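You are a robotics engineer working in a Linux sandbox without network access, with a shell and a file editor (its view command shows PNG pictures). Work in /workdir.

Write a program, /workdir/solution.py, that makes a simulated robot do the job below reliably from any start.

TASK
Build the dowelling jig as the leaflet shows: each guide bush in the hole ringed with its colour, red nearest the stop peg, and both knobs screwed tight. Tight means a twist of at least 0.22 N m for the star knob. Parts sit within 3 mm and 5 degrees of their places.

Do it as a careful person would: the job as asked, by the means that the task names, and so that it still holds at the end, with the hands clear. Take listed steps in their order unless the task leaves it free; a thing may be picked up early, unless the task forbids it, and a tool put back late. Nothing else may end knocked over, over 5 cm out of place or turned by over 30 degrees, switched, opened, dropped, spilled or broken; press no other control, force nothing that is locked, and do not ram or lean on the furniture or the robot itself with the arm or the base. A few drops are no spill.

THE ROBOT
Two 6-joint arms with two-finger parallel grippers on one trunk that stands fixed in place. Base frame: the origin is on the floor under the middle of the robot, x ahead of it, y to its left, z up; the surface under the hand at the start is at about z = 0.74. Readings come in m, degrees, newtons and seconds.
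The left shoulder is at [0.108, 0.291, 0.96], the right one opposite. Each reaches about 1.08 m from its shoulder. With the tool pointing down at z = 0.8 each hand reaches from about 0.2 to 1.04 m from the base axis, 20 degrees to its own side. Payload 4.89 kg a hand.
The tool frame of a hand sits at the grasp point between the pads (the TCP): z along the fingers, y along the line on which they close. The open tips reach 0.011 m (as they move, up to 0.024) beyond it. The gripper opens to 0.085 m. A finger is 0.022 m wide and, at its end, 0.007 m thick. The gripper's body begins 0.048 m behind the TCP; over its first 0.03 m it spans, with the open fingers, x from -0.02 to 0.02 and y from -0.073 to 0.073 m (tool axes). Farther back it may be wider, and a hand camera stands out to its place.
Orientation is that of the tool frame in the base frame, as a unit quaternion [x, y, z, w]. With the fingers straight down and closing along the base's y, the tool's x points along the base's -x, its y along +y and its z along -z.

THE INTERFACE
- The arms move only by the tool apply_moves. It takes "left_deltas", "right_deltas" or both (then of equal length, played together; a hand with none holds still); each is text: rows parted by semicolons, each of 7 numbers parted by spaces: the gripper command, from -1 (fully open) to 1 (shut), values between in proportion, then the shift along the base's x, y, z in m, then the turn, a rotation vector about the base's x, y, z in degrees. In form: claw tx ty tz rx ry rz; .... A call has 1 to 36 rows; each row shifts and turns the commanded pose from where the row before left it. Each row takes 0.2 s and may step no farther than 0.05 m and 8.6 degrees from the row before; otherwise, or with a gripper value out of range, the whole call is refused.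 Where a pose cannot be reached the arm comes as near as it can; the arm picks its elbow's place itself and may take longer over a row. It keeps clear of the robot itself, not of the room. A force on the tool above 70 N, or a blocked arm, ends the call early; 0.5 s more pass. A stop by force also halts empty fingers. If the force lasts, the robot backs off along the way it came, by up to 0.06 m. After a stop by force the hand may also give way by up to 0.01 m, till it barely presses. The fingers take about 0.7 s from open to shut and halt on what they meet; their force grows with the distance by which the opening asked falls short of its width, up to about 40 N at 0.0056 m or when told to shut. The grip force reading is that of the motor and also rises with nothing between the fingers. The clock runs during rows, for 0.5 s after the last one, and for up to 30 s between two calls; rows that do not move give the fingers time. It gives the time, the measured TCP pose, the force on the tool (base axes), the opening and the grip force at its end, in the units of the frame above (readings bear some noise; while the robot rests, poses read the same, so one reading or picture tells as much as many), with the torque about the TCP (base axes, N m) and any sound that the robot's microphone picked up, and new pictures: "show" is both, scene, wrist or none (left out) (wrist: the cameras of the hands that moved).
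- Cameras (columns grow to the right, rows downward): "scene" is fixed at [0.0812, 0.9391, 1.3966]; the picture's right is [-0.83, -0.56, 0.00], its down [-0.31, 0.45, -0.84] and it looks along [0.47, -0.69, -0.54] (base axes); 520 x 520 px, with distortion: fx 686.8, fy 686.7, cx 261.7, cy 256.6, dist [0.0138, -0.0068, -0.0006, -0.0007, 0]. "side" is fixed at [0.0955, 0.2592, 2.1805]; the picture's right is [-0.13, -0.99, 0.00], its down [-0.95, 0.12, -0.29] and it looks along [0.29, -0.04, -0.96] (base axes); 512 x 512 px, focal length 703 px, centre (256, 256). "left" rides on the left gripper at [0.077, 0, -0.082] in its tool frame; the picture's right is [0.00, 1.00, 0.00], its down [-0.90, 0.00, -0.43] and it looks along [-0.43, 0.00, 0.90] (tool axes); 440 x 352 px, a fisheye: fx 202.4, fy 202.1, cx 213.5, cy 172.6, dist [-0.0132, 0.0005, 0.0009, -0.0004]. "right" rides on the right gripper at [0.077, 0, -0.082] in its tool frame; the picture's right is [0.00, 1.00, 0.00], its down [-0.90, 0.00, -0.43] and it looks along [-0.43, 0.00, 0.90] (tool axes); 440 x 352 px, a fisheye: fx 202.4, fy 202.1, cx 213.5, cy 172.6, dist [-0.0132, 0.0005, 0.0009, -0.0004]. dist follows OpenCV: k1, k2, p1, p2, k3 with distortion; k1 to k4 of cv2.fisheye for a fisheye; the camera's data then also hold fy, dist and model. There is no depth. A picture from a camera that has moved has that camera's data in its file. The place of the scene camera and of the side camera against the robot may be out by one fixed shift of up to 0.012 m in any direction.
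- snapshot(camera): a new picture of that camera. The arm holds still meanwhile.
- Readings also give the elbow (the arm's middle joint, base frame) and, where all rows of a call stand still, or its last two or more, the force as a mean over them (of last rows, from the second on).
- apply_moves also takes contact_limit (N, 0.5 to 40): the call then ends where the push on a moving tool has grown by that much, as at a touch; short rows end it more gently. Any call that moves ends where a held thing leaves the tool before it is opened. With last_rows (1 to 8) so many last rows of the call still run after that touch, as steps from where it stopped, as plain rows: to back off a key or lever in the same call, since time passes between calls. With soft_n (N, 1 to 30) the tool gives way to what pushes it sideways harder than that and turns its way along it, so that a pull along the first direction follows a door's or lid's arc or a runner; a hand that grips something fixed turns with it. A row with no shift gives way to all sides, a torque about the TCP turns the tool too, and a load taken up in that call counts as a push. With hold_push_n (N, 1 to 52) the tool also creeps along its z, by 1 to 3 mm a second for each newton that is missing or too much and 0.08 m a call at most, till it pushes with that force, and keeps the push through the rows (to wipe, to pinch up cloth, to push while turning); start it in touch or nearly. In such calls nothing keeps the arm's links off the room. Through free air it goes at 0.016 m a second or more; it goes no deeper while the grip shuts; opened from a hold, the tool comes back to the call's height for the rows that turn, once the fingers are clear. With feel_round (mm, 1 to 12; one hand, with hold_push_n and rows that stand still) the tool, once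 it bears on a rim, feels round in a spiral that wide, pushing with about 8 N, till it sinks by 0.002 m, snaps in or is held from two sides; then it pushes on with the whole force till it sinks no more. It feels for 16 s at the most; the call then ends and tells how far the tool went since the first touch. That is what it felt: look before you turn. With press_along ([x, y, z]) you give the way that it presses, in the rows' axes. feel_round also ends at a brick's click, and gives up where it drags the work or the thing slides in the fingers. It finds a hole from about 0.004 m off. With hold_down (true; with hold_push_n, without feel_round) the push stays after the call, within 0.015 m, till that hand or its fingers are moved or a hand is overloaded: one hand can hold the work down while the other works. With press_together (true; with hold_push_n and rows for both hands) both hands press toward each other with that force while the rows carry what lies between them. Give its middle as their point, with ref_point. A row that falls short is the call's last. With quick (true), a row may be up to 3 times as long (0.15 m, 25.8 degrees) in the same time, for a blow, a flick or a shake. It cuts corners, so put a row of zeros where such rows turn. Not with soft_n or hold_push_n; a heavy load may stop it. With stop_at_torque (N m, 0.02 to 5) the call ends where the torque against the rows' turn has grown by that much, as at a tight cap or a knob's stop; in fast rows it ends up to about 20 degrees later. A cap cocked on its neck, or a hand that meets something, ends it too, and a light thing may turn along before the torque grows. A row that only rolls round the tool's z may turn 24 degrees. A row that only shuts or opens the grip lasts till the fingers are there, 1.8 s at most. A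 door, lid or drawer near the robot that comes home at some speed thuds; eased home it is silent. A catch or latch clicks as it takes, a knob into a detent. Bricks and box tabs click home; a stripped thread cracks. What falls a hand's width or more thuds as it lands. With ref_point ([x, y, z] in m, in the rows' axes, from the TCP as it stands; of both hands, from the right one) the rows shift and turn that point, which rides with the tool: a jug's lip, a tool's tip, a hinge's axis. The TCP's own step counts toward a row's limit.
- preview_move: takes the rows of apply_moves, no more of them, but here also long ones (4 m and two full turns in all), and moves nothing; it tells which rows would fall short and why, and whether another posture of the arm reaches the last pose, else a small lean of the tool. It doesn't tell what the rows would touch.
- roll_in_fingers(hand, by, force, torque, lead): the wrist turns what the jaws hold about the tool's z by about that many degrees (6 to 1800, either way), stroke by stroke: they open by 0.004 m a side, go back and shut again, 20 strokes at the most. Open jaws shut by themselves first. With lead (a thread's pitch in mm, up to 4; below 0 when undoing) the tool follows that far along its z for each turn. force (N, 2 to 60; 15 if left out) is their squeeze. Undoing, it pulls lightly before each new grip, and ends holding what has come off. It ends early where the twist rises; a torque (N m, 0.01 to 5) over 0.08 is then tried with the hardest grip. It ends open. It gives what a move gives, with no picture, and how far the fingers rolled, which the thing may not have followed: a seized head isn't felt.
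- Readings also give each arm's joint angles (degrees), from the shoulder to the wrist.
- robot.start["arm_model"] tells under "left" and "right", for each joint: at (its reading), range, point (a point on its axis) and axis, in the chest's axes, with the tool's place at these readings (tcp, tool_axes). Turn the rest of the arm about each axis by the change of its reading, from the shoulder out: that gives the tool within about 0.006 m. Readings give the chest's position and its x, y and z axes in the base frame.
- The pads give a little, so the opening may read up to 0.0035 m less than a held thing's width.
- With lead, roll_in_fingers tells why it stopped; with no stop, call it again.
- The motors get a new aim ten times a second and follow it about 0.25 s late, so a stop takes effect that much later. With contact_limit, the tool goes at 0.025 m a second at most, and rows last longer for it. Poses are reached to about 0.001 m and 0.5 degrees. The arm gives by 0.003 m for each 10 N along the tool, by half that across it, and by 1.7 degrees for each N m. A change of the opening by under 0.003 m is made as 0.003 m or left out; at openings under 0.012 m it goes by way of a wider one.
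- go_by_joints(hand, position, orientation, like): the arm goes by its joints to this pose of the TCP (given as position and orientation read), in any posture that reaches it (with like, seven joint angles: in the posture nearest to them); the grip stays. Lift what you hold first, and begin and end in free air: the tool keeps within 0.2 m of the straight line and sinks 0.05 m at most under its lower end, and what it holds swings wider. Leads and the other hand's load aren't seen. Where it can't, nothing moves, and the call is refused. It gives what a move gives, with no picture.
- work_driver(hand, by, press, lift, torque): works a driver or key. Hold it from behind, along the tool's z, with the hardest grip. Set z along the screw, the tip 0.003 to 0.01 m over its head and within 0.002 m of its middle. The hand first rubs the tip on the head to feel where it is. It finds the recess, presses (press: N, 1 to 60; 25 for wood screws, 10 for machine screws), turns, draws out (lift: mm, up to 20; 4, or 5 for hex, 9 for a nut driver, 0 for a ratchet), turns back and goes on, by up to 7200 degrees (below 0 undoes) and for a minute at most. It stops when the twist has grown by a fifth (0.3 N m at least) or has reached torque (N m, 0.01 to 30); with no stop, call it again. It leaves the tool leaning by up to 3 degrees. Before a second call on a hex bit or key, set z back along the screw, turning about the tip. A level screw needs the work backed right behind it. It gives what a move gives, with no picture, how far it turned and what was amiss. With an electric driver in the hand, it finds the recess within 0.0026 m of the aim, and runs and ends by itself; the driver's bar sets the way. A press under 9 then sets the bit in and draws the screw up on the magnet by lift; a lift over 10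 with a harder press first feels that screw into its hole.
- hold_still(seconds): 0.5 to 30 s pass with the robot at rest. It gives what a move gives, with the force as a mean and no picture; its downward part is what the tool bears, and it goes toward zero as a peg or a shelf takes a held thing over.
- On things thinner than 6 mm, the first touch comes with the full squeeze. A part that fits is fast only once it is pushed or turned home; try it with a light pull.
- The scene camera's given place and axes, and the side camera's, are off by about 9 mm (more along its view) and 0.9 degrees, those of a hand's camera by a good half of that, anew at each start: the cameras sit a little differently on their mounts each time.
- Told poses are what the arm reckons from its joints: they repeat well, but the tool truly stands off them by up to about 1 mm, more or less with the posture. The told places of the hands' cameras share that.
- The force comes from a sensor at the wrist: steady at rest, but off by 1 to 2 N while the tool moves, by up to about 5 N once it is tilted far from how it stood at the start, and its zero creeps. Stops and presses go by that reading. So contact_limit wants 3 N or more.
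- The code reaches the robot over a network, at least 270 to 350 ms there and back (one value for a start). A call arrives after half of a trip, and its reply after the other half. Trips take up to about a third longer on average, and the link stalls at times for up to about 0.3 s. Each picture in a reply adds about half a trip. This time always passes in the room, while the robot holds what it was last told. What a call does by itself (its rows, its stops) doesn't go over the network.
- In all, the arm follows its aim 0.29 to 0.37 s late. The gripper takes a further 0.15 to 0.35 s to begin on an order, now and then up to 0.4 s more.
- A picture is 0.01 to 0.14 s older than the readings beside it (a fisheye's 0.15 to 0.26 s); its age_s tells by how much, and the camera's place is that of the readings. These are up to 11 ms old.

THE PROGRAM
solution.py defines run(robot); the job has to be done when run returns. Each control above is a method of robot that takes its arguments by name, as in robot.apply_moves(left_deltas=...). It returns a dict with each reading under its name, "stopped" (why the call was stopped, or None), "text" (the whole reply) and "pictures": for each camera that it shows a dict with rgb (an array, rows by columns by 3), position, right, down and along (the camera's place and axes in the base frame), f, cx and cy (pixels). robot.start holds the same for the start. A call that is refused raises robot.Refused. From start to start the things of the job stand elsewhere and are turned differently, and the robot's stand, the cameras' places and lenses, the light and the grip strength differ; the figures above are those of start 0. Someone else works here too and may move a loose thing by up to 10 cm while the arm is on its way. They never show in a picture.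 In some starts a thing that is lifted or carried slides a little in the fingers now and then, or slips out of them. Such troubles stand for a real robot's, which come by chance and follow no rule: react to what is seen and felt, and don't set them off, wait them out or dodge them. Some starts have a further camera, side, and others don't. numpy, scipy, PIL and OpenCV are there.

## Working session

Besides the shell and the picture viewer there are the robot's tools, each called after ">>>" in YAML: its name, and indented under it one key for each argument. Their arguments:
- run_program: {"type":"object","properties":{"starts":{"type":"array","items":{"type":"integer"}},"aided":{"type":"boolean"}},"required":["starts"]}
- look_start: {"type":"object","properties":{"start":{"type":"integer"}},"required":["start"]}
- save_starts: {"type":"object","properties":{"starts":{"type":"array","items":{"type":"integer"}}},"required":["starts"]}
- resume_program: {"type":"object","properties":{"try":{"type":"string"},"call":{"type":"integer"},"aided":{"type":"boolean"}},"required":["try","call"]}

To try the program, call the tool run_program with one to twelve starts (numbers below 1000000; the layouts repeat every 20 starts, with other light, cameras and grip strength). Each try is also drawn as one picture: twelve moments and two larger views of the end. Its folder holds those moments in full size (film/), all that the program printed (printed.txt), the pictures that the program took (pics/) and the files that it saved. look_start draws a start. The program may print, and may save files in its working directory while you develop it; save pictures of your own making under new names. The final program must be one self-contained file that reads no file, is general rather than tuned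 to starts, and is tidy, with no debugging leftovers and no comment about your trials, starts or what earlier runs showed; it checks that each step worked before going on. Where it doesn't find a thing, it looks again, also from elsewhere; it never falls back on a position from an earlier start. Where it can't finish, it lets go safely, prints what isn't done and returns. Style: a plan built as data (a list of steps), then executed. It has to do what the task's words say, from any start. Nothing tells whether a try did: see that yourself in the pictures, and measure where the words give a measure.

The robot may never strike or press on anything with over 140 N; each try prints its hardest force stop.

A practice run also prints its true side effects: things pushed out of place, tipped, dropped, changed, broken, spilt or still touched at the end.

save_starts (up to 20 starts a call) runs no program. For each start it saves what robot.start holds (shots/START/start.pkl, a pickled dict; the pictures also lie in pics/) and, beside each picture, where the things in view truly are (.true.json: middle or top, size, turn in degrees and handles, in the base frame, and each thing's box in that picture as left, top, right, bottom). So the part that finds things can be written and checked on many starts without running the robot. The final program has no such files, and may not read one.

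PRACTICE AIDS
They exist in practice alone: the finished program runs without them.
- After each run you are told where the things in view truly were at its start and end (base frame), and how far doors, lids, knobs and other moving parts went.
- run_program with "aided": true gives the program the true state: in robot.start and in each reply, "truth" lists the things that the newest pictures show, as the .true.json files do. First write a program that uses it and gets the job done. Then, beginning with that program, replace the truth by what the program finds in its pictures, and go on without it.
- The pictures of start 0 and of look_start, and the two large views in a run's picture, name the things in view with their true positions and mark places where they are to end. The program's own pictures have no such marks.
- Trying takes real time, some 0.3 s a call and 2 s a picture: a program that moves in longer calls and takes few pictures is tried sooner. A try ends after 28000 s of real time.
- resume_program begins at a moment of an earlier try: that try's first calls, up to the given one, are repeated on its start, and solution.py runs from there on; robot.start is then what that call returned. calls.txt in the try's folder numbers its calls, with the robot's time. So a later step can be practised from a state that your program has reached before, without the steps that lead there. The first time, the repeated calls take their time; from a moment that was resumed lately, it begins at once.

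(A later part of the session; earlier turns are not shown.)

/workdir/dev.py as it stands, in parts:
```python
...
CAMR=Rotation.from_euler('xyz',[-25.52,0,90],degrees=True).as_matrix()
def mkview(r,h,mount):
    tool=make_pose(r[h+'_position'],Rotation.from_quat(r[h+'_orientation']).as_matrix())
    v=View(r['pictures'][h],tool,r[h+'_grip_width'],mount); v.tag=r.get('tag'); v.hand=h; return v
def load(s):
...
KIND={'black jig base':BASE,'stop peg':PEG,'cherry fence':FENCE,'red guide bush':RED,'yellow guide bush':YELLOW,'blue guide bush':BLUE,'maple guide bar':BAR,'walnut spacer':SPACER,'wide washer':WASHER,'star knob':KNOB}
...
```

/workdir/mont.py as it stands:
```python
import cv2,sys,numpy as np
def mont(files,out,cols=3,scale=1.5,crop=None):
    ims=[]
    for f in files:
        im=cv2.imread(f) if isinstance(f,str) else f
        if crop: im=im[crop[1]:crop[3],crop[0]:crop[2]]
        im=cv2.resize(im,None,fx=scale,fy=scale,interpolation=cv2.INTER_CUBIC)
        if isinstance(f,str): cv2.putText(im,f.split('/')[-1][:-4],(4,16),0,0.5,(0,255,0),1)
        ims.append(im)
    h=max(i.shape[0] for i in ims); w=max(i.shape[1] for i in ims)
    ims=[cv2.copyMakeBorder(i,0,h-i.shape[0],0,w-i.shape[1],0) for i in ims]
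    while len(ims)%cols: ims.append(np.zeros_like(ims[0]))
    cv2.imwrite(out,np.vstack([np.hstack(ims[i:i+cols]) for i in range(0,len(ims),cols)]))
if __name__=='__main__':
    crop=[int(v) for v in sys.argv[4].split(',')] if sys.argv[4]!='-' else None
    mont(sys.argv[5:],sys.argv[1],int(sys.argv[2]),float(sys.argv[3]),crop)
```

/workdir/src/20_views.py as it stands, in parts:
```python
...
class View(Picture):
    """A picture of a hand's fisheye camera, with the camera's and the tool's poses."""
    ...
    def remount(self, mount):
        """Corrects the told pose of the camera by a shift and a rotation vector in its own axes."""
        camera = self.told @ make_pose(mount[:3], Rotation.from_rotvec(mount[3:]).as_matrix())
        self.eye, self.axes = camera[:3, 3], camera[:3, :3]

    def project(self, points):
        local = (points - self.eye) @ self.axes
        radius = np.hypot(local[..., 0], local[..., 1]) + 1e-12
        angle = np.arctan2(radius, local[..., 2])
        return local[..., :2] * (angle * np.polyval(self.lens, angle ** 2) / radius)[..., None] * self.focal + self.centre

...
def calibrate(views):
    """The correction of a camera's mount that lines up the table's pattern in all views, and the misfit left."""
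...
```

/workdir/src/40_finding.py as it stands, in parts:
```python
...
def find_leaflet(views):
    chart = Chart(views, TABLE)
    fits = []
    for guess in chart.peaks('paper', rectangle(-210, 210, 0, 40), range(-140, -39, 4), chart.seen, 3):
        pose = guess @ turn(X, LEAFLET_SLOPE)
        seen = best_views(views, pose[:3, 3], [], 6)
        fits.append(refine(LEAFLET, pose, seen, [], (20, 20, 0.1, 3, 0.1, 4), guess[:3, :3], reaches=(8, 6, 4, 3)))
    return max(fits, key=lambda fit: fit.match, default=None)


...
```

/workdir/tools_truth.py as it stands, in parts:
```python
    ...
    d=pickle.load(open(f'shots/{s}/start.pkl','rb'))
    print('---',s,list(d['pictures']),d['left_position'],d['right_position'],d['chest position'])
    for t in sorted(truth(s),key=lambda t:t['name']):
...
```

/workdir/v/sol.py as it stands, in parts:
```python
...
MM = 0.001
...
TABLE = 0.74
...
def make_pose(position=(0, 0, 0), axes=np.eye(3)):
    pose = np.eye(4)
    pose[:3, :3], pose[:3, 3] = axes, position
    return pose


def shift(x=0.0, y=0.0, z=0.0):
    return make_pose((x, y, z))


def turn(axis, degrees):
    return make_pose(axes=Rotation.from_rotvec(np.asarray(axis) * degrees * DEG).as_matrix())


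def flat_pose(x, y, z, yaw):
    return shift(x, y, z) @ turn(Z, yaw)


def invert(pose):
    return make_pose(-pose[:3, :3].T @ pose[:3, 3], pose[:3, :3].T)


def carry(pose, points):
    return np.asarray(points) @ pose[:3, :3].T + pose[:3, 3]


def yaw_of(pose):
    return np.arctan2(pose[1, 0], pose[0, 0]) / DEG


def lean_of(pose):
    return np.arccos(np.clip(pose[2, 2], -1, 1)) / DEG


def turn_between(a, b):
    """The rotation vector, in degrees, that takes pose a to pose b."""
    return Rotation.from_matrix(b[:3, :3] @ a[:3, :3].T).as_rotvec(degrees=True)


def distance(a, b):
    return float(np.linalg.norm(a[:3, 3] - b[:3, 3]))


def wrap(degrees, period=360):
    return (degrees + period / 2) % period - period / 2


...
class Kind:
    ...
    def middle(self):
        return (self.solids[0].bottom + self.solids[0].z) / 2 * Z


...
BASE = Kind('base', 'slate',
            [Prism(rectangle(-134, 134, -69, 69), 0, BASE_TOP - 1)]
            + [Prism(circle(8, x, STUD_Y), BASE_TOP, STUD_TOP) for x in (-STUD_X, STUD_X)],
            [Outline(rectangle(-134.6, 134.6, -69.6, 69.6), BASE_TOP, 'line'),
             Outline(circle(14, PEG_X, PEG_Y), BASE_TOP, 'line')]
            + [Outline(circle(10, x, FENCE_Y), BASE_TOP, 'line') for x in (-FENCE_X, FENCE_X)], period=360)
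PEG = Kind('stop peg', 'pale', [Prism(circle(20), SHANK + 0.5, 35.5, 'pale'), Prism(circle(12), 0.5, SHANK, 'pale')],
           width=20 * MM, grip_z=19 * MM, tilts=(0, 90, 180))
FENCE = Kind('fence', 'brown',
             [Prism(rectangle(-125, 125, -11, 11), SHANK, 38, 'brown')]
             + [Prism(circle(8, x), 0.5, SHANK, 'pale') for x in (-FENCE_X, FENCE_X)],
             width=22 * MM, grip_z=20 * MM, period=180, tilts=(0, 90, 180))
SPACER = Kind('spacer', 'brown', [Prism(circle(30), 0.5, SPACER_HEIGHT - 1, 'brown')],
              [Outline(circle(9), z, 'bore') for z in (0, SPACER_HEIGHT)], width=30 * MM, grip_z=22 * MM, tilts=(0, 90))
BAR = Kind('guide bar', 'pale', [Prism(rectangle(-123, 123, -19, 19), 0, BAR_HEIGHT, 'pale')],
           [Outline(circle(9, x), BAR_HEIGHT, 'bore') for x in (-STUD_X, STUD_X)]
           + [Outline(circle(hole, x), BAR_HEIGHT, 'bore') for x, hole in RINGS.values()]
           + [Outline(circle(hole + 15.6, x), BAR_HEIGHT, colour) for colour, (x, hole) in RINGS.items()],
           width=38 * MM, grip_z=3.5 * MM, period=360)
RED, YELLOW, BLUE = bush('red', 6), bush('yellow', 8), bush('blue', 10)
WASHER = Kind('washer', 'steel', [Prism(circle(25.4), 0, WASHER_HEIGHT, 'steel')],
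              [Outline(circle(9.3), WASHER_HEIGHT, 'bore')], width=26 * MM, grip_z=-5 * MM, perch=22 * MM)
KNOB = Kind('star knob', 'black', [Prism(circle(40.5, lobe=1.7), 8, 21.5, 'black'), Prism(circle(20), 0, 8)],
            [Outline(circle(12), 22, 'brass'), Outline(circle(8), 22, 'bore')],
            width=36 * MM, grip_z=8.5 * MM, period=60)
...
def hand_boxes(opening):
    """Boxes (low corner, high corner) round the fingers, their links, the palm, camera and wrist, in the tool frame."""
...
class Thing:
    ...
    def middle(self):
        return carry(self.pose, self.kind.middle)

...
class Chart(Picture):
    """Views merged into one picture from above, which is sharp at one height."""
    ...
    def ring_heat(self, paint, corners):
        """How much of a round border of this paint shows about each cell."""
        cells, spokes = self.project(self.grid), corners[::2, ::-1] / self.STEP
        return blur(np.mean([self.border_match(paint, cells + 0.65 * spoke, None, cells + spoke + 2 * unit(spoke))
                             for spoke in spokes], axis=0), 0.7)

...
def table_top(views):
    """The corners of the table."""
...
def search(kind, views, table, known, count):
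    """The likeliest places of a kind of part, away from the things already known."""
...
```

```bash
cd /workdir && cat > src/50_arms.py <<'EOF'


# ---------------------------------------------------------------- moving the arms

DOWN = turn(Y, 180)
FULL_OPENING = 0.085


class Trouble(Exception):
    """Something did not go as it should."""


def hand_pose(x, y, z, yaw=0, pitch=0):
    """The fingers down, or pitched forward; at yaw 0 the camera is on the robot's side."""
    return flat_pose(x, y, z, yaw) @ turn(Y, -pitch) @ DOWN


def as_text(rows):
    return '; '.join(' '.join(f'{value:.5f}' for value in row) for row in rows)


class Arm:
    def __init__(self, rig, side, sign):
        self.rig, self.side, self.sign = rig, side, sign
        self.shoulder = np.array([0.108, sign * 0.291])
        self.parked = hand_pose(0.40, sign * 0.48, 1.0)
        self.asked_opening = FULL_OPENING
        self.mount = np.zeros(6)
        self.load = None

    def read(self, name):
        return self.rig.reading[f'{self.side}_{name}']

    @property
    def pose(self):
        return make_pose(self.read('position'), Rotation.from_quat(self.read('orientation')).as_matrix())

    @property
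    def opening(self):
        return self.read('grip_width')

    @property
    def other(self):
        return self.rig.right if self is self.rig.left else self.rig.left

    def view(self):
        return View(self.rig.reading['pictures'][self.side], self.pose, self.opening, self.mount)

    def heading(self, pose):
        """The direction from the shoulder to a pose, and the wrist's roll there."""
        ahead, aside = pose[:2, 3] - self.shoulder
        bearing = np.arctan2(aside, ahead) / DEG
        _, _, sine, cosine = Rotation.from_matrix((pose @ DOWN)[:3, :3]).as_quat()
        return bearing, wrap(2 * np.arctan2(sine, cosine) / DEG - bearing)

    def line(self, start, end, stride=0.04):
        """Poses, a row apart, on a straight way that keeps the wrist's roll off its stop."""
        yaws = [sum(self.heading(pose)) for pose in (start, end)]
        tilts = [Rotation.from_matrix((pose @ DOWN @ turn(Z, -yaw))[:3, :3]).as_rotvec(degrees=True)
                 for pose, yaw in zip((start, end), yaws)]
        turning = abs(yaws[1] - yaws[0]) + np.linalg.norm(tilts[1] - tilts[0])
        count = int(max(distance(start, end) / stride, turning / 8.3)) + 1
        ends = np.array([np.r_[pose[:3, 3], tilt, yaw] for pose, tilt, yaw in zip((start, end), tilts, yaws)])
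        return [shift(*mix[:3]) @ turn(mix[3:6], 1) @ turn(Z, mix[6]) @ DOWN for mix in np.linspace(*ends, count + 1)[1:]]

    def way(self, waypoints, stride=0.04):
        return [pose for start, end in zip([self.pose] + waypoints, waypoints) for pose in self.line(start, end, stride)]

    def rows(self, poses, count):
        """The rows that lead through the poses, made up to a count with rows that stand still."""
        claw = 1 - 2 * self.asked_opening / FULL_OPENING
        steps = [[claw, *(b[:3, 3] - a[:3, 3]), *turn_between(a, b)] for a, b in zip([self.pose] + poses, poses)]
        return steps + [[claw] + [0] * 6] * (count - len(steps))

    def reaches(self, waypoints):
        rows = self.rows(waypoints, 0)
        return 'every row is in reach' in self.rig.robot.preview_move(**{f'{self.side}_deltas': as_text(rows)})['text']

    def go(self, *waypoints, stride=0.04, **options):
        return self.rig.move({self: self.way(list(waypoints), stride)}, **options)

    def look(self, *waypoints, **options):
        self.go(*waypoints, rest=3, show='wrist', **options)
        return self.view()

    def set_opening(self, opening):
        self.asked_opening = min(opening, FULL_OPENING)
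        self.go(rest=5)


class Rig:
    """The robot, and its latest readings."""
    MOST_ROWS = 36

    def __init__(self, robot):
        self.robot, self.reading = robot, robot.start
        self.arms = self.left, self.right = Arm(self, 'left', 1), Arm(self, 'right', -1)

    def call(self, control, **arguments):
        self.reading = getattr(self.robot, control)(**arguments)
        return self.reading

    def move(self, ways, rest=1, show='none', **options):
        """Plays each arm's poses. Tells whether it was stopped, which only a move with options may be."""
        count = max(map(len, ways.values())) + rest
        rows = {arm: arm.rows(poses, count) for arm, poses in ways.items()}
        for first in range(0, count, self.MOST_ROWS):
            last = first + self.MOST_ROWS
            deltas = {f'{arm.side}_deltas': as_text(rows[arm][first:last]) for arm in rows}
            stop = self.call('apply_moves', show=show if last >= count else 'none', **deltas, **options)['stopped']
            if stop and not options:
                raise Trouble(f'a move was stopped: {stop}')
            if stop:
                return True
        return False
EOF
cat > src/60_bench.py <<'EOF'


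# ---------------------------------------------------------------- keeping track of the bench

TRAVEL_Z = 0.94
FIRST_LOOK = (0.50, 0.17, 1.04, 0, 35)
SURVEY = [(0.42, 0.16, 0.95, 0), (0.42, 0.42, 0.95, 0), (0.55, 0.32, 0.88, 100), (0.60, 0.32, 0.88, 0),
          (0.55, 0.32, 0.88, -100), (0.60, 0.14, 0.95, 0), (0.78, 0.14, 0.95, 0), (0.80, 0.42, 0.95, 0)]


def gap_to(tool, opening, cloud):
    """The distance from a hand to the nearest of some points; below 0 where one lies inside it."""
    points = carry(invert(tool), cloud[np.linalg.norm(cloud - tool[:3, 3], axis=1) < 0.3])
    boxes = hand_boxes(opening)
    beyond = np.maximum(boxes[:, :1] - points, points - boxes[:, 1:])
    return np.min(np.linalg.norm(beyond.clip(0), axis=-1) + beyond.max(-1).clip(None, 0), initial=0.2)


class Bench:
    """What stands on the table, and where."""

    def __init__(self, rig):
        self.rig = rig
        self.leaflet = self.table = None

    def clear_of_leaflet(self, pose, margin=0.04):
        """The pose, drawn back toward the robot as far as the leaflet calls for."""
        cloud = self.leaflet.cloud()
        behind = np.concatenate([cloud + back * X for back in (0, 0.1, 0.2)])
        while gap_to(pose, FULL_OPENING, behind) < margin:
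            pose = shift(x=-0.02) @ pose
        return pose

    def look_with_both(self, x, y, z, yaw, pitch=0):
        poses = {arm: hand_pose(x, arm.sign * y, z, arm.sign * yaw, pitch) for arm in self.rig.arms}
        if self.leaflet:
            poses = {arm: self.clear_of_leaflet(pose) for arm, pose in poses.items()}
        self.rig.move({arm: arm.way([pose]) for arm, pose in poses.items()}, rest=3, show='wrist')
        return [arm.view() for arm in self.rig.arms]

    def survey(self):
        pairs = [self.look_with_both(*FIRST_LOOK)]
        self.leaflet = find_leaflet(pairs[0])
        print('leaflet', self.leaflet.match, self.leaflet.pose[:3, 3], yaw_of(self.leaflet.pose))
        pairs += [self.look_with_both(*station) for station in SURVEY]
        for arm, views in zip(self.rig.arms, zip(*pairs)):
            arm.mount, misfit = calibrate(views[1:])
            views[0].remount(arm.mount)
            print(arm.side, arm.mount, misfit)
EOF
python3 - <<'EOF'
p='/workdir/src/40_finding.py'; s=open(p).read()
s=s.replace("range(-140, -39, 4), chart.seen, 3)","range(-140, -39, 4), chart.seen, 4)")
open(p,'w').write(s)
EOF
cat > wrap.py <<'EOF'


# ---- dev wrapper
import pickle as _pickle, traceback as _tb
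np.set_printoptions(precision=2, suppress=True, linewidth=170)
class _Logged:
    def __init__(s, robot):
        s._r, s.start, s.Refused, s.log = robot, robot.start, robot.Refused, [('start', {}, s._slim(robot.start))]
        s.truth = robot.start.get('truth')
    def _slim(s, r):
        r = dict(r)
        r['pictures'] = {k: dict(p, rgb=cv2.imencode('.png', p['rgb'])[1]) for k, p in (r.get('pictures') or {}).items() if k in ('left', 'right')}
        return r
    def __getattr__(s, name):
        def f(**kw):
            r = getattr(s._r, name)(**kw)
            s.log.append((name, kw, s._slim(r)))
            return r
        return f
_run = run
def run(robot):
    global _L
    _L = _Logged(robot)
    try: _run(_L)
    except BaseException: _tb.print_exc(); print(_tb.format_exc())
    finally:
        if hasattr(robot, 'replaying'): return
        _pickle.dump(_L.log, open('log.pkl', 'wb'))
EOF
cat > ex6.py <<'EOF'


def run(robot):
    Bench(Rig(robot)).survey()
EOF
cat src/[0-9]*.py ex6.py wrap.py > solution.py; python3 -c "import solution"
```

```text
(no output)
```

>>> run_program:
  starts: [40,42,43,46,48,54,57,58]
  aided: true

```text
start 40: the program ran to its end; ended at 35 s after 9 calls; force stops 0; side effects: none; picture: runs/009_start40/film.png
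truly, at the start (base frame, m): black jig base middle [0.581, 0.124, 0.787], turned 71.0 degrees; stop peg middle [0.474, 0.481, 0.758], turned -26.0 degrees; cherry fence middle [0.4, 0.228, 0.751], turned 100.0 degrees; red guide bush middle [0.748, 0.067, 0.753], turned -166.0 degrees; yellow guide bush middle [0.5, 0.379, 0.753], turned 116.0 degrees; blue guide bush middle [0.559, 0.431, 0.753], turned -159.0 degrees; maple guide bar middle [0.656, 0.493, 0.749], turned 74.0 degrees; walnut spacer middle [0.585, -0.206, 0.757], turned 157.0 degrees; wide washer middle [0.47, -0.123, 0.763], turned -90.0 degrees; walnut spacer middle [0.364, -0.015, 0.757], turned 139.0 degrees; wide washer middle [0.47, -0.187, 0.763], turned -90.0 degrees; star knob middle [0.708, -0.199, 0.751], turned -127.0 degrees; star knob middle [0.679, -0.078, 0.751], turned 61.0 degrees; dowelling jig leaflet middle [0.885, 0.161, 0.873], turned -86.0 degrees
truly, at the end (base frame, m): black jig base middle [0.581, 0.124, 0.787], turned 71.0 degrees; stop peg middle [0.474, 0.481, 0.758], turned -26.0 degrees; cherry fence middle [0.4, 0.228, 0.751], turned 100.0 degrees; red guide bush middle [0.748, 0.067, 0.753], turned -166.0 degrees; yellow guide bush middle [0.5, 0.379, 0.753], turned 116.0 degrees; blue guide bush middle [0.559, 0.431, 0.753], turned -159.0 degrees; maple guide bar middle [0.656, 0.493, 0.749], turned 74.0 degrees; walnut spacer middle [0.585, -0.206, 0.757], turned 157.0 degrees; wide washer middle [0.47, -0.123, 0.763], turned -90.0 degrees; walnut spacer middle [0.364, -0.015, 0.757], turned 139.0 degrees; wide washer middle [0.47, -0.187, 0.763], turned -90.0 degrees; star knob middle [0.708, -0.199, 0.751], turned -127.0 degrees; star knob middle [0.679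, -0.078, 0.751], turned 61.0 degrees; dowelling jig leaflet middle [0.885, 0.161, 0.873], turned -86.0 degrees
leaflet 0.6599087536653733 [0.79 0.16 0.74] -85.75934680166974
left [-0.    0.01 -0.01  0.01 -0.    0.01] 0.2751649
right [ 0.    0.    0.    0.    0.01 -0.  ] 0.19784069

start 42: the program ran to its end; ended at 34 s after 9 calls; force stops 0; side effects: none; picture: runs/009_start42/film.png
truly, at the start (base frame, m): black jig base middle [0.421, -0.102, 0.787], turned -177.0 degrees; stop peg middle [0.6, 0.066, 0.758], turned 2.0 degrees; cherry fence middle [0.433, 0.226, 0.764], turned 84.0 degrees; red guide bush middle [0.28, 0.089, 0.753], turned -44.0 degrees; yellow guide bush middle [0.589, 0.168, 0.753], turned -170.0 degrees; blue guide bush middle [0.548, 0.022, 0.753], turned 175.0 degrees; maple guide bar middle [0.656, 0.364, 0.749], turned 31.0 degrees; walnut spacer middle [0.425, -0.326, 0.757], turned 106.0 degrees; wide washer middle [0.37, -0.223, 0.763], turned -90.0 degrees; walnut spacer middle [0.401, -0.394, 0.757], turned 67.0 degrees; wide washer middle [0.37, -0.287, 0.763], turned -90.0 degrees; star knob middle [0.427, 0.019, 0.751], turned 11.0 degrees; star knob middle [0.553, -0.246, 0.751], turned -45.0 degrees; dowelling jig leaflet middle [0.785, -0.03, 0.873], turned -96.0 degrees
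truly, at the end (base frame, m): black jig base middle [0.421, -0.102, 0.787], turned -177.0 degrees; stop peg middle [0.6, 0.066, 0.758], turned 2.0 degrees; cherry fence middle [0.433, 0.226, 0.764], turned 84.0 degrees; red guide bush middle [0.28, 0.089, 0.753], turned -44.0 degrees; yellow guide bush middle [0.589, 0.168, 0.753], turned -170.0 degrees; blue guide bush middle [0.548, 0.022, 0.753], turned 175.0 degrees; maple guide bar middle [0.656, 0.364, 0.749], turned 31.0 degrees; walnut spacer middle [0.425, -0.326, 0.757], turned 106.0 degrees; wide washer middle [0.37, -0.223, 0.763], turned -90.0 degrees; walnut spacer middle [0.401, -0.394, 0.757], turned 67.0 degrees; wide washer middle [0.37, -0.287, 0.763], turned -90.0 degrees; star knob middle [0.427, 0.019, 0.751], turned 11.0 degrees; star knob middle [0.553, -0.246, 0.751], turned -45.0 degrees; dowelling jig leaflet middle [0.785, -0.03, 0.873], turned -96.0 degrees
leaflet 0.5825450685289171 [ 0.69 -0.02  0.74] -95.87351319841129
left [-0.   -0.   -0.   -0.01  0.    0.  ] 0.21037693
right [ 0.   -0.    0.01  0.    0.01 -0.01] 0.29291922

start 43: the program ran to its end; ended at 35 s after 9 calls; force stops 0; side effects: none; picture: runs/009_start43/film.png
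truly, at the start (base frame, m): black jig base middle [0.495, -0.04, 0.787], turned -90.0 degrees; stop peg middle [0.279, 0.273, 0.758], turned 81.0 degrees; cherry fence middle [0.335, 0.13, 0.765], turned -90.0 degrees; red guide bush middle [0.427, 0.136, 0.753], turned 156.0 degrees; yellow guide bush middle [0.645, -0.106, 0.753], turned -112.0 degrees; blue guide bush middle [0.387, -0.12, 0.753], turned -22.0 degrees; maple guide bar middle [0.628, 0.324, 0.749], turned -87.0 degrees; walnut spacer middle [0.461, -0.379, 0.757], turned 48.0 degrees; wide washer middle [0.37, -0.273, 0.763], turned -90.0 degrees; walnut spacer middle [0.581, -0.263, 0.757], turned 125.0 degrees; wide washer middle [0.37, -0.337, 0.763], turned -90.0 degrees; star knob middle [0.468, -0.282, 0.751], turned -12.0 degrees; star knob middle [0.299, -0.317, 0.751], turned 108.0 degrees; dowelling jig leaflet middle [0.793, -0.061, 0.873], turned -91.0 degrees
truly, at the end (base frame, m): black jig base middle [0.495, -0.04, 0.787], turned -90.0 degrees; stop peg middle [0.279, 0.273, 0.758], turned 81.0 degrees; cherry fence middle [0.335, 0.13, 0.765], turned -90.0 degrees; red guide bush middle [0.427, 0.136, 0.753], turned 156.0 degrees; yellow guide bush middle [0.645, -0.106, 0.753], turned -112.0 degrees; blue guide bush middle [0.387, -0.12, 0.753], turned -22.0 degrees; maple guide bar middle [0.628, 0.324, 0.749], turned -87.0 degrees; walnut spacer middle [0.461, -0.379, 0.757], turned 48.0 degrees; wide washer middle [0.37, -0.273, 0.763], turned -90.0 degrees; walnut spacer middle [0.581, -0.263, 0.757], turned 125.0 degrees; wide washer middle [0.37, -0.337, 0.763], turned -90.0 degrees; star knob middle [0.468, -0.282, 0.751], turned -12.0 degrees; star knob middle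 [0.299, -0.317, 0.751], turned 108.0 degrees; dowelling jig leaflet middle [0.793, -0.061, 0.873], turned -91.0 degrees
leaflet 0.5350920989134602 [ 0.7  -0.06  0.74] -90.12106674104304
left [ 0.   -0.   -0.01 -0.02  0.    0.  ] 0.22240047
right [-0.    0.    0.    0.01  0.    0.  ] 0.30371094

start 46: the program ran to its end; ended at 34 s after 9 calls; force stops 0; side effects: none; picture: runs/009_start46/film.png
truly, at the start (base frame, m): black jig base middle [0.603, -0.083, 0.787], turned 86.0 degrees; stop peg middle [0.639, 0.191, 0.758], turned 7.0 degrees; cherry fence middle [0.442, 0.076, 0.764], turned -104.0 degrees; red guide bush middle [0.365, 0.131, 0.753], turned 37.0 degrees; yellow guide bush middle [0.739, 0.358, 0.753], turned 43.0 degrees; blue guide bush middle [0.507, 0.295, 0.753], turned -30.0 degrees; maple guide bar middle [0.648, 0.428, 0.749], turned 176.0 degrees; walnut spacer middle [0.367, -0.246, 0.757], turned 72.0 degrees; wide washer middle [0.47, -0.223, 0.763], turned -90.0 degrees; walnut spacer middle [0.489, -0.14, 0.757], turned 18.0 degrees; wide washer middle [0.47, -0.287, 0.763], turned -90.0 degrees; star knob middle [0.712, 0.104, 0.751], turned -30.0 degrees; star knob middle [0.694, -0.38, 0.751], turned -82.0 degrees
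truly, at the end (base frame, m): black jig base middle [0.603, -0.083, 0.787], turned 86.0 degrees; stop peg middle [0.639, 0.191, 0.758], turned 7.0 degrees; cherry fence middle [0.442, 0.076, 0.764], turned -104.0 degrees; red guide bush middle [0.365, 0.131, 0.753], turned 37.0 degrees; yellow guide bush middle [0.739, 0.358, 0.753], turned 43.0 degrees; blue guide bush middle [0.507, 0.295, 0.753], turned -30.0 degrees; maple guide bar middle [0.648, 0.428, 0.749], turned 176.0 degrees; walnut spacer middle [0.367, -0.246, 0.757], turned 72.0 degrees; wide washer middle [0.47, -0.223, 0.763], turned -90.0 degrees; walnut spacer middle [0.489, -0.14, 0.757], turned 18.0 degrees; wide washer middle [0.47, -0.287, 0.763], turned -90.0 degrees; star knob middle [0.712, 0.104, 0.751], turned -30.0 degrees; star knob middle [0.694, -0.38, 0.751], turned -82.0 degrees; dowelling jig leaflet middle [0.905, 0.012, 0.873], turned -95.0 degrees
leaflet 0.3690792891838097 [0.82 0.02 0.74] -94.24417083396428
left [-0.01 -0.    0.   -0.    0.01  0.  ] 0.25004202
right [ 0.   -0.    0.    0.01 -0.   -0.01] 0.262127

start 48: the program ran to its end; ended at 34 s after 9 calls; force stops 0; side effects: none; picture: runs/009_start48/film.png
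truly, at the start (base frame, m): black jig base middle [0.609, 0.102, 0.787], turned -14.0 degrees; stop peg middle [0.715, 0.229, 0.758], turned 178.0 degrees; cherry fence middle [0.365, 0.105, 0.759], turned -84.0 degrees; red guide bush middle [0.675, -0.048, 0.753], turned 52.0 degrees; yellow guide bush middle [0.581, 0.335, 0.753], turned 145.0 degrees; blue guide bush middle [0.517, 0.374, 0.753], turned 48.0 degrees; maple guide bar middle [0.698, 0.452, 0.749], turned 70.0 degrees; walnut spacer middle [0.549, -0.107, 0.757], turned -32.0 degrees; wide washer middle [0.47, -0.173, 0.763], turned -90.0 degrees; walnut spacer middle [0.634, -0.135, 0.757], turned 93.0 degrees; wide washer middle [0.47, -0.237, 0.763], turned -90.0 degrees; star knob middle [0.434, -0.106, 0.751], turned -23.0 degrees; star knob middle [0.48, -0.356, 0.751], turned -94.0 degrees; dowelling jig leaflet middle [0.906, -0.008, 0.873], turned -86.0 degrees
truly, at the end (base frame, m): black jig base middle [0.609, 0.102, 0.787], turned -14.0 degrees; stop peg middle [0.715, 0.229, 0.758], turned 178.0 degrees; cherry fence middle [0.365, 0.105, 0.759], turned -84.0 degrees; red guide bush middle [0.675, -0.048, 0.753], turned 52.0 degrees; yellow guide bush middle [0.581, 0.335, 0.753], turned 145.0 degrees; blue guide bush middle [0.517, 0.374, 0.753], turned 48.0 degrees; maple guide bar middle [0.698, 0.452, 0.749], turned 70.0 degrees; walnut spacer middle [0.549, -0.107, 0.757], turned -32.0 degrees; wide washer middle [0.47, -0.173, 0.763], turned -90.0 degrees; walnut spacer middle [0.634, -0.135, 0.757], turned 93.0 degrees; wide washer middle [0.47, -0.237, 0.763], turned -90.0 degrees; star knob middle [0.434, -0.106, 0.751], turned -23.0 degrees; star knob middle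 [0.48, -0.356, 0.751], turned -94.0 degrees; dowelling jig leaflet middle [0.906, -0.008, 0.873], turned -86.0 degrees
leaflet 0.6008178334177277 [ 0.81 -0.02  0.74] -86.08006142456276
left [ 0.01 -0.   -0.   -0.01  0.    0.  ] 0.3393457
right [ 0.    0.   -0.   -0.01  0.    0.  ] 0.18445925

start 54: the program ran to its end; ended at 34 s after 9 calls; force stops 0; side effects: none; picture: runs/009_start54/film.png
truly, at the start (base frame, m): black jig base middle [0.495, 0.01, 0.787], turned -90.0 degrees; stop peg middle [0.382, -0.101, 0.758], turned 85.0 degrees; cherry fence middle [0.284, 0.006, 0.759], turned 99.0 degrees; red guide bush middle [0.625, 0.114, 0.753], turned 154.0 degrees; yellow guide bush middle [0.708, 0.158, 0.753], turned -57.0 degrees; blue guide bush middle [0.518, 0.311, 0.753], turned -137.0 degrees; maple guide bar middle [0.459, 0.435, 0.749], turned 87.0 degrees; walnut spacer middle [0.622, 0.027, 0.757], turned 11.0 degrees; wide washer middle [0.37, -0.223, 0.763], turned -90.0 degrees; walnut spacer middle [0.462, -0.177, 0.757], turned 107.0 degrees; wide washer middle [0.37, -0.287, 0.763], turned -90.0 degrees; star knob middle [0.535, -0.263, 0.751], turned 106.0 degrees; star knob middle [0.436, -0.238, 0.751], turned -43.0 degrees; dowelling jig leaflet middle [0.807, -0.107, 0.873], turned -86.0 degrees
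truly, at the end (base frame, m): black jig base middle [0.495, 0.01, 0.787], turned -90.0 degrees; stop peg middle [0.382, -0.101, 0.758], turned 85.0 degrees; cherry fence middle [0.284, 0.006, 0.759], turned 99.0 degrees; red guide bush middle [0.625, 0.114, 0.753], turned 154.0 degrees; yellow guide bush middle [0.708, 0.158, 0.753], turned -57.0 degrees; blue guide bush middle [0.518, 0.311, 0.753], turned -137.0 degrees; maple guide bar middle [0.459, 0.435, 0.749], turned 87.0 degrees; walnut spacer middle [0.622, 0.027, 0.757], turned 11.0 degrees; wide washer middle [0.37, -0.223, 0.763], turned -90.0 degrees; walnut spacer middle [0.462, -0.177, 0.757], turned 107.0 degrees; wide washer middle [0.37, -0.287, 0.763], turned -90.0 degrees; star knob middle [0.535, -0.263, 0.751], turned 106.0 degrees; star knob middle [0.436, -0.238, 0.751], turned -43.0 degrees; dowelling jig leaflet middle [0.807, -0.107, 0.873], turned -86.0 degrees
leaflet 0.6214710598900205 [ 0.71 -0.12  0.74] -85.58299969715635
left [ 0.   -0.   -0.01 -0.01  0.    0.  ] 0.26134527
right [-0.    0.    0.   -0.01  0.01  0.  ] 0.2816115

start 57: the program ran to its end; ended at 34 s after 9 calls; force stops 0; side effects: none; picture: runs/009_start57/film.png
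truly, at the start (base frame, m): black jig base middle [0.667, -0.026, 0.787], turned 105.0 degrees; stop peg middle [0.496, 0.014, 0.758], turned 50.0 degrees; cherry fence middle [0.373, -0.077, 0.759], turned 97.0 degrees; red guide bush middle [0.499, 0.244, 0.753], turned -69.0 degrees; yellow guide bush middle [0.511, 0.109, 0.753], turned 34.0 degrees; blue guide bush middle [0.658, 0.239, 0.753], turned 48.0 degrees; maple guide bar middle [0.554, 0.34, 0.749], turned -164.0 degrees; walnut spacer middle [0.728, -0.217, 0.757], turned 175.0 degrees; wide washer middle [0.47, -0.273, 0.763], turned -90.0 degrees; walnut spacer middle [0.615, -0.259, 0.757], turned -144.0 degrees; wide washer middle [0.47, -0.337, 0.763], turned -90.0 degrees; star knob middle [0.558, -0.379, 0.751], turned 53.0 degrees; star knob middle [0.544, -0.291, 0.751], turned -76.0 degrees; dowelling jig leaflet middle [0.9, -0.043, 0.873], turned -95.0 degrees
truly, at the end (base frame, m): black jig base middle [0.667, -0.026, 0.787], turned 105.0 degrees; stop peg middle [0.496, 0.014, 0.758], turned 50.0 degrees; cherry fence middle [0.373, -0.077, 0.759], turned 97.0 degrees; red guide bush middle [0.499, 0.244, 0.753], turned -69.0 degrees; yellow guide bush middle [0.511, 0.109, 0.753], turned 34.0 degrees; blue guide bush middle [0.658, 0.239, 0.753], turned 48.0 degrees; maple guide bar middle [0.554, 0.34, 0.749], turned -164.0 degrees; walnut spacer middle [0.728, -0.217, 0.757], turned 175.0 degrees; wide washer middle [0.47, -0.273, 0.763], turned -90.0 degrees; walnut spacer middle [0.615, -0.259, 0.757], turned -144.0 degrees; wide washer middle [0.47, -0.337, 0.763], turned -90.0 degrees; star knob middle [0.558, -0.379, 0.751], turned 53.0 degrees; star knob middle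 [0.544, -0.291, 0.751], turned -76.0 degrees; dowelling jig leaflet middle [0.9, -0.043, 0.873], turned -95.0 degrees
leaflet 0.5896084772995095 [ 0.81 -0.04  0.74] -96.1496721586342
left [-0.   -0.    0.01  0.   -0.   -0.01] 0.21160187
right [ 0.  0. -0.  0.  0. -0.] 0.20851855

start 58: the program ran to its end; ended at 35 s after 9 calls; force stops 0; side effects: none; picture: runs/009_start58/film.png
truly, at the start (base frame, m): black jig base middle [0.523, 0.033, 0.787], turned -80.0 degrees; stop peg middle [0.308, -0.063, 0.758], turned -69.0 degrees; cherry fence middle [0.332, 0.233, 0.759], turned -86.0 degrees; red guide bush middle [0.352, 0.069, 0.753], turned -45.0 degrees; yellow guide bush middle [0.423, 0.244, 0.753], turned -6.0 degrees; blue guide bush middle [0.692, 0.182, 0.753], turned -112.0 degrees; maple guide bar middle [0.595, 0.452, 0.749], turned 0.0 degrees; walnut spacer middle [0.367, 0.014, 0.757], turned 53.0 degrees; wide washer middle [0.42, -0.173, 0.763], turned -90.0 degrees; walnut spacer middle [0.361, -0.199, 0.757], turned 114.0 degrees; wide washer middle [0.42, -0.237, 0.763], turned -90.0 degrees; star knob middle [0.677, -0.05, 0.751], turned -145.0 degrees; star knob middle [0.527, -0.372, 0.751], turned -25.0 degrees
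truly, at the end (base frame, m): black jig base middle [0.523, 0.033, 0.787], turned -80.0 degrees; stop peg middle [0.308, -0.063, 0.758], turned -69.0 degrees; cherry fence middle [0.332, 0.233, 0.759], turned -86.0 degrees; red guide bush middle [0.352, 0.069, 0.753], turned -45.0 degrees; yellow guide bush middle [0.423, 0.244, 0.753], turned -6.0 degrees; blue guide bush middle [0.692, 0.182, 0.753], turned -112.0 degrees; maple guide bar middle [0.595, 0.452, 0.749], turned 0.0 degrees; walnut spacer middle [0.367, 0.014, 0.757], turned 53.0 degrees; wide washer middle [0.42, -0.173, 0.763], turned -90.0 degrees; walnut spacer middle [0.361, -0.199, 0.757], turned 114.0 degrees; wide washer middle [0.42, -0.237, 0.763], turned -90.0 degrees; star knob middle [0.677, -0.05, 0.751], turned -145.0 degrees; star knob middle [0.527, -0.372, 0.751], turned -25.0 degrees; dowelling jig leaflet middle [0.853, 0.008, 0.873], turned -96.0 degrees
leaflet 0.5522489973529034 [0.76 0.01 0.74] -95.39693359728713
left [ 0.   -0.   -0.   -0.01 -0.   -0.01] 0.21636555
right [ 0.    0.   -0.   -0.01  0.   -0.  ] 0.2883906
```

```bash
cd /workdir && cat >> dev.py <<'EOF'
def readlog(d):
    L=pickle.load(open(glob.glob(f'/workdir/runs/{d}')[0]+'/log.pkl','rb'))
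    for _,_,r in L:
        for p in r['pictures'].values(): p['rgb']=cv2.imdecode(p['rgb'],1)
    return L
def truth_of(layout):
    return load(20+layout%20)[1]
def load2(d):
    L=readlog(d); P=[r for n,k,r in L[1:] if len(r['pictures'])==2][:9]
    f=f"/workdir/v/cal3_{d.replace('*','')}.pkl"
    if os.path.exists(f): M=pickle.load(open(f,'rb'))
    else:
        M={h:calibrate([mkview(r,h,np.zeros(6)) for r in P[1:]])[0] for h in('left','right')}; pickle.dump(M,open(f,'wb'))
    return [mkview(r,h,M[h]) for r in P for h in('left','right')],truth_of(int(d.split('start')[1])),M,L
EOF
cat > t4.py <<'EOF'
from dev import *
INV={v:k for k,v in KIND.items()}
for s in sys.argv[1:]:
    V,T,_,_=load2(s)
    t0=time.time()
    tab=table_top(V); lf=find_leaflet(V)
    t=[t for t in T if 'leaflet' in t['name']][0]
    c=carry(flat_pose(*lf.pose[:3,3],yaw_of(lf.pose)),[0,0.096,0])
    out=f"{s} leaf {lf.match:.2f} d{(c[:2]-t['centre'][:2])/MM} sl{lean_of(lf.pose):.0f}"
    known=[lf]
    for k,n in((BASE,1),(BAR,1),(FENCE,1),(RED,1),(YELLOW,1),(BLUE,1),(SPACER,2),(KNOB,2),(WASHER,2),(PEG,1)):
        F=search(k,V,tab,known,n); known+=F[:n]
        out+=' '+k.name[:4]
        for f in F[:n]:
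            c=carry(f.pose,[0,0,k.height/2])
            t=min([t for t in T if t['name']==INV[k]],key=lambda t:np.linalg.norm(c-t['centre']))
            e=np.linalg.norm(c-t['centre'])/MM; dl=abs(lean_of(f.pose)-t['tilt']); dy=abs(wrap(yaw_of(f.pose)-t['yaw'],k.period)) if k.period else 0
            out+=f" {f.match:.2f}"+(f"!!(e{e:.0f} l{lean_of(f.pose):.0f}/{t['tilt']} y{dy:.0f} {c})" if e>3 or dl>6 or dy>4 else '')
        out+=f"/{F[n].match:.2f}" if len(F)>n else '/-'
        if len(F)>n and F[n].match>0.42: out+=str(F[n].middle[:2])
    print(out,f'{time.time()-t0:.0f}s',flush=True)
EOF
cat > t4.sh <<'EOF'
(OMP_NUM_THREADS=1 python3 t4.py 009_start4{0,2,3,6} > v/o1.txt 2>&1 & sleep 2; OMP_NUM_THREADS=1 python3 t4.py 009_start{48,54,57,58} > v/o2.txt 2>&1; wait); cat v/o1.txt v/o2.txt
EOF
bash t4.sh
```

```text
Traceback (most recent call last):
  File "/workdir/t4.py", line 4, in <module>
    V,T,_,_=load2(s)
            ~~~~~^^^
  File "/workdir/dev.py", line 51, in load2
    L=readlog(d); P=[r for n,k,r in L[1:] if len(r['pictures'])==2][:9]
  File "/workdir/dev.py", line 44, in readlog
    L=pickle.load(open(glob.glob(f'/workdir/runs/{d}')[0]+'/log.pkl','rb'))
                  ~~~~^^^^^^^^^^^^^^^^^^^^^^^^^^^^^^^^^^^^^^^^^^^^^^^^^^^^
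FileNotFoundError: [Errno 2] No such file or directory: '/workdir/runs/009_start40/log.pkl'
Traceback (most recent call last):
  File "/workdir/t4.py", line 4, in <module>
    V,T,_,_=load2(s)
            ~~~~~^^^
  File "/workdir/dev.py", line 51, in load2
    L=readlog(d); P=[r for n,k,r in L[1:] if len(r['pictures'])==2][:9]
  File "/workdir/dev.py", line 44, in readlog
    L=pickle.load(open(glob.glob(f'/workdir/runs/{d}')[0]+'/log.pkl','rb'))
                  ~~~~^^^^^^^^^^^^^^^^^^^^^^^^^^^^^^^^^^^^^^^^^^^^^^^^^^^^
FileNotFoundError: [Errno 2] No such file or directory: '/workdir/runs/009_start48/log.pkl'
```

```bash
cd /workdir && ls runs/009_start40 runs/009_start40/pics; cat runs/009_start40/pics/001_left.json; cat runs/009_start40/calls.txt
```

```text
runs/009_start40:
calls.txt
film
film.png
pics
printed.txt
solution.py

runs/009_start40/pics:
000_left.json
000_left.png
000_right.json
000_right.png
000_scene.json
000_scene.png
000_side.json
000_side.png
001_left.json
001_left.png
001_right.json
001_right.png
002_left.json
002_left.png
002_right.json
002_right.png
004_left.json
004_left.png
004_right.json
004_right.png
005_left.json
005_left.png
005_right.json
005_right.png
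007_left.json
007_left.png
007_right.json
007_right.png
008_left.json
008_left.png
008_right.json
008_right.png
010_left.json
010_left.png
010_right.json
010_right.png
011_left.json
011_left.png
011_right.json
011_right.png
013_left.json
013_left.png
013_right.json
013_right.png
{"position": [0.3907, 0.1687, 1.0623], "right": [-0.0008, 1.0, 0.0037], "down": [0.4939, -0.0027, 0.8696], "along": [0.8696, 0.0025, -0.4939], "f": 202.4, "cx": 213.5, "cy": 172.6, "fy": 202.1, "dist": [-0.0132, 0.0005, 0.0009, -0.0004], "model": "fisheye", "age_s": 0.234}1 2.7 s apply_moves
2 6.3 s apply_moves
3 9.7 s apply_moves
4 14.3 s apply_moves
5 19.0 s apply_moves
6 23.6 s apply_moves
7 28.3 s apply_moves
8 31.3 s apply_moves
9 35.0 s apply_moves
```

```bash
cd /workdir && sed -i "s/if hasattr(robot, 'replaying'): return/if type(robot).__name__ == 'Replay': return/" wrap.py && python3 - <<'EOF'
from dev import *
import json
for d in glob.glob('runs/009_start*'):
    L=[('start',{},{'pictures':{}})]
    for f in sorted(glob.glob(d+'/pics/*_left.json'))[1:]:
        r={'pictures':{}}
        for h in('left','right'):
            g=f.replace('left',h); p=json.load(open(g)); p['rgb']=cv2.imencode('.png',cv2.imread(g[:-4]+'png')[...,::-1])[1]
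            R=np.array([p['right'],p['down'],p['along']]).T@CAMR.T
            r['pictures'][h]=p; r[h+'_orientation']=Rotation.from_matrix(R).as_quat(); r[h+'_position']=np.array(p['position'])-R@[0.077,0,-0.082]; r[h+'_grip_width']=0.085
        L.append(('apply_moves',{},r))
    pickle.dump(L,open(d+'/log.pkl','wb'))
print(L[1][2]['left_position'],len(L))
EOF
bash t4.sh
```

```text
[0.5  0.17 1.04] 10
009_start40 leaf 0.87 d[ 0.9  -1.61] sl62 base 0.51/0.17 guid 0.61/0.19 fenc 0.78/0.40 red  0.73/- yell 0.97/0.26 blue 0.87/- spac 0.66 0.58/0.12 star 0.68 0.56/0.29 wash 0.54 0.52/0.30 stop 0.82/0.27 29s
009_start42 leaf 0.83 d[ 0.17 -0.08] sl63 base 0.53/0.07 guid 0.73/0.17 fenc 0.91/0.41 red  0.88/- yell 0.95/0.37 blue 0.89/- spac 0.77 0.67/0.16 star 0.73 0.19!!(e488 l1/0 y19 [0.9  0.12 0.75])/0.17 wash 0.64 0.63/0.32 stop 0.76/0.25 30s
009_start43 leaf 0.80 d[ 1.26 -0.3 ] sl62 base 0.56/0.17 guid 0.67/0.18 fenc 0.89/0.42[0.37 0.54] red  0.81/0.00 yell 0.94/0.35 blue 0.83/- spac 0.72 0.54/0.15 star 0.23!!(e594 l1/0 y0 [0.93 0.09 0.75]) 0.22!!(e538 l1/0 y20 [ 0.94 -0.02  0.75])/0.21 wash 0.62 0.61/0.33 stop 0.43/0.36 28s
009_start46 leaf 0.64 d[ 1.89 -1.09] sl62 base 0.45/0.17 guid 0.68/0.18 fenc 0.78/0.34 red  0.70/0.00 yell 0.95/0.32 blue 0.81/- spac 0.77 0.67/0.19 star 0.72 0.58!!(e1 l2/0 y7 [0.71 0.1  0.75])/0.11 wash 0.50 0.48/0.39 stop 0.68/0.20 27s
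009_start48 leaf 0.75 d[0.47 0.54] sl62 base 0.49/0.09 guid 0.56/0.16 fenc 0.86!!(e3 l1/0 y0 [0.36 0.11 0.76])/0.37 red  0.80/- yell 0.92/0.36 blue 0.85/- spac 0.74 0.71/0.08 star 0.68 0.59/0.29 wash 0.66 0.56/0.31 stop 0.71/0.55[ 1.02 -0.41] 29s
009_start54 leaf 0.79 d[-0.37 -0.64] sl62 base 0.50/0.14 guid 0.61/0.16 fenc 0.88!!(e3 l2/0 y0 [0.28 0.   0.76])/0.39 red  0.79/- yell 0.88/0.37 blue 0.79/- spac 0.64 0.54/0.24 star 0.66 0.18!!(e499 l1/0 y2 [0.9  0.08 0.75])/0.17 wash 0.56 0.53/0.34 stop 0.61/0.42 28s
009_start57 leaf 0.68 d[ 0.89 -0.39] sl63 base 0.51/0.07 guid 0.82/0.19 fenc 0.95/0.44[ 0.39 -0.19] red  0.87/- yell 0.87/0.37 blue 0.84/- spac 0.69 0.61/0.18 star 0.63 0.61/0.15 wash 0.59 0.54/0.44[0.97 0.18] stop 0.69/0.34 29s
009_start58 leaf 0.71 d[ 0.95 -0.89] sl61 base 0.54/0.10 guid 0.69/0.16 fenc 0.78/0.44[0.34 0.11] red  0.80/- yell 0.95/0.33 blue 0.91/- spac 0.70 0.63/0.40 star 0.69 0.69/0.29 wash 0.51 0.48/0.32 stop 0.42!!(e888 l88/0 y0 [0.97 0.53 0.75])/0.37 28s
```

```bash
cd /workdir && cat > t5.py <<'EOF'
from dev import *
ims=[]
kinds=[getattr(sol,k) for k in sys.argv[1].split(',')]
for s in sys.argv[2:]:
    V,T,_,_=load2(s); tab=table_top(V)
    for i,k in enumerate(kinds):
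        c=Chart(V,TABLE+k.perch+k.solids[0].z-0.003)
        im=np.clip(np.exp(c.logs)*[95,105,125],0,255)[...,::-1].astype(np.uint8).copy()
        cv2.polylines(im,[np.round(c.project(tab)).astype(np.int32)],True,(0,255,0),1)
        if i==0: ims.append(im[::-1,::-1].copy())
        ims.append(cv2.cvtColor((c.ring_heat(k.paint,k.solids[0].corners)*255).astype(np.uint8),8)[::-1,::-1].copy())
mont(ims,'v/a.png',len(kinds)+1,0.9)
EOF
python3 t5.py KNOB,PEG 009_start{42,43,58}
```

```text
(no output)
```

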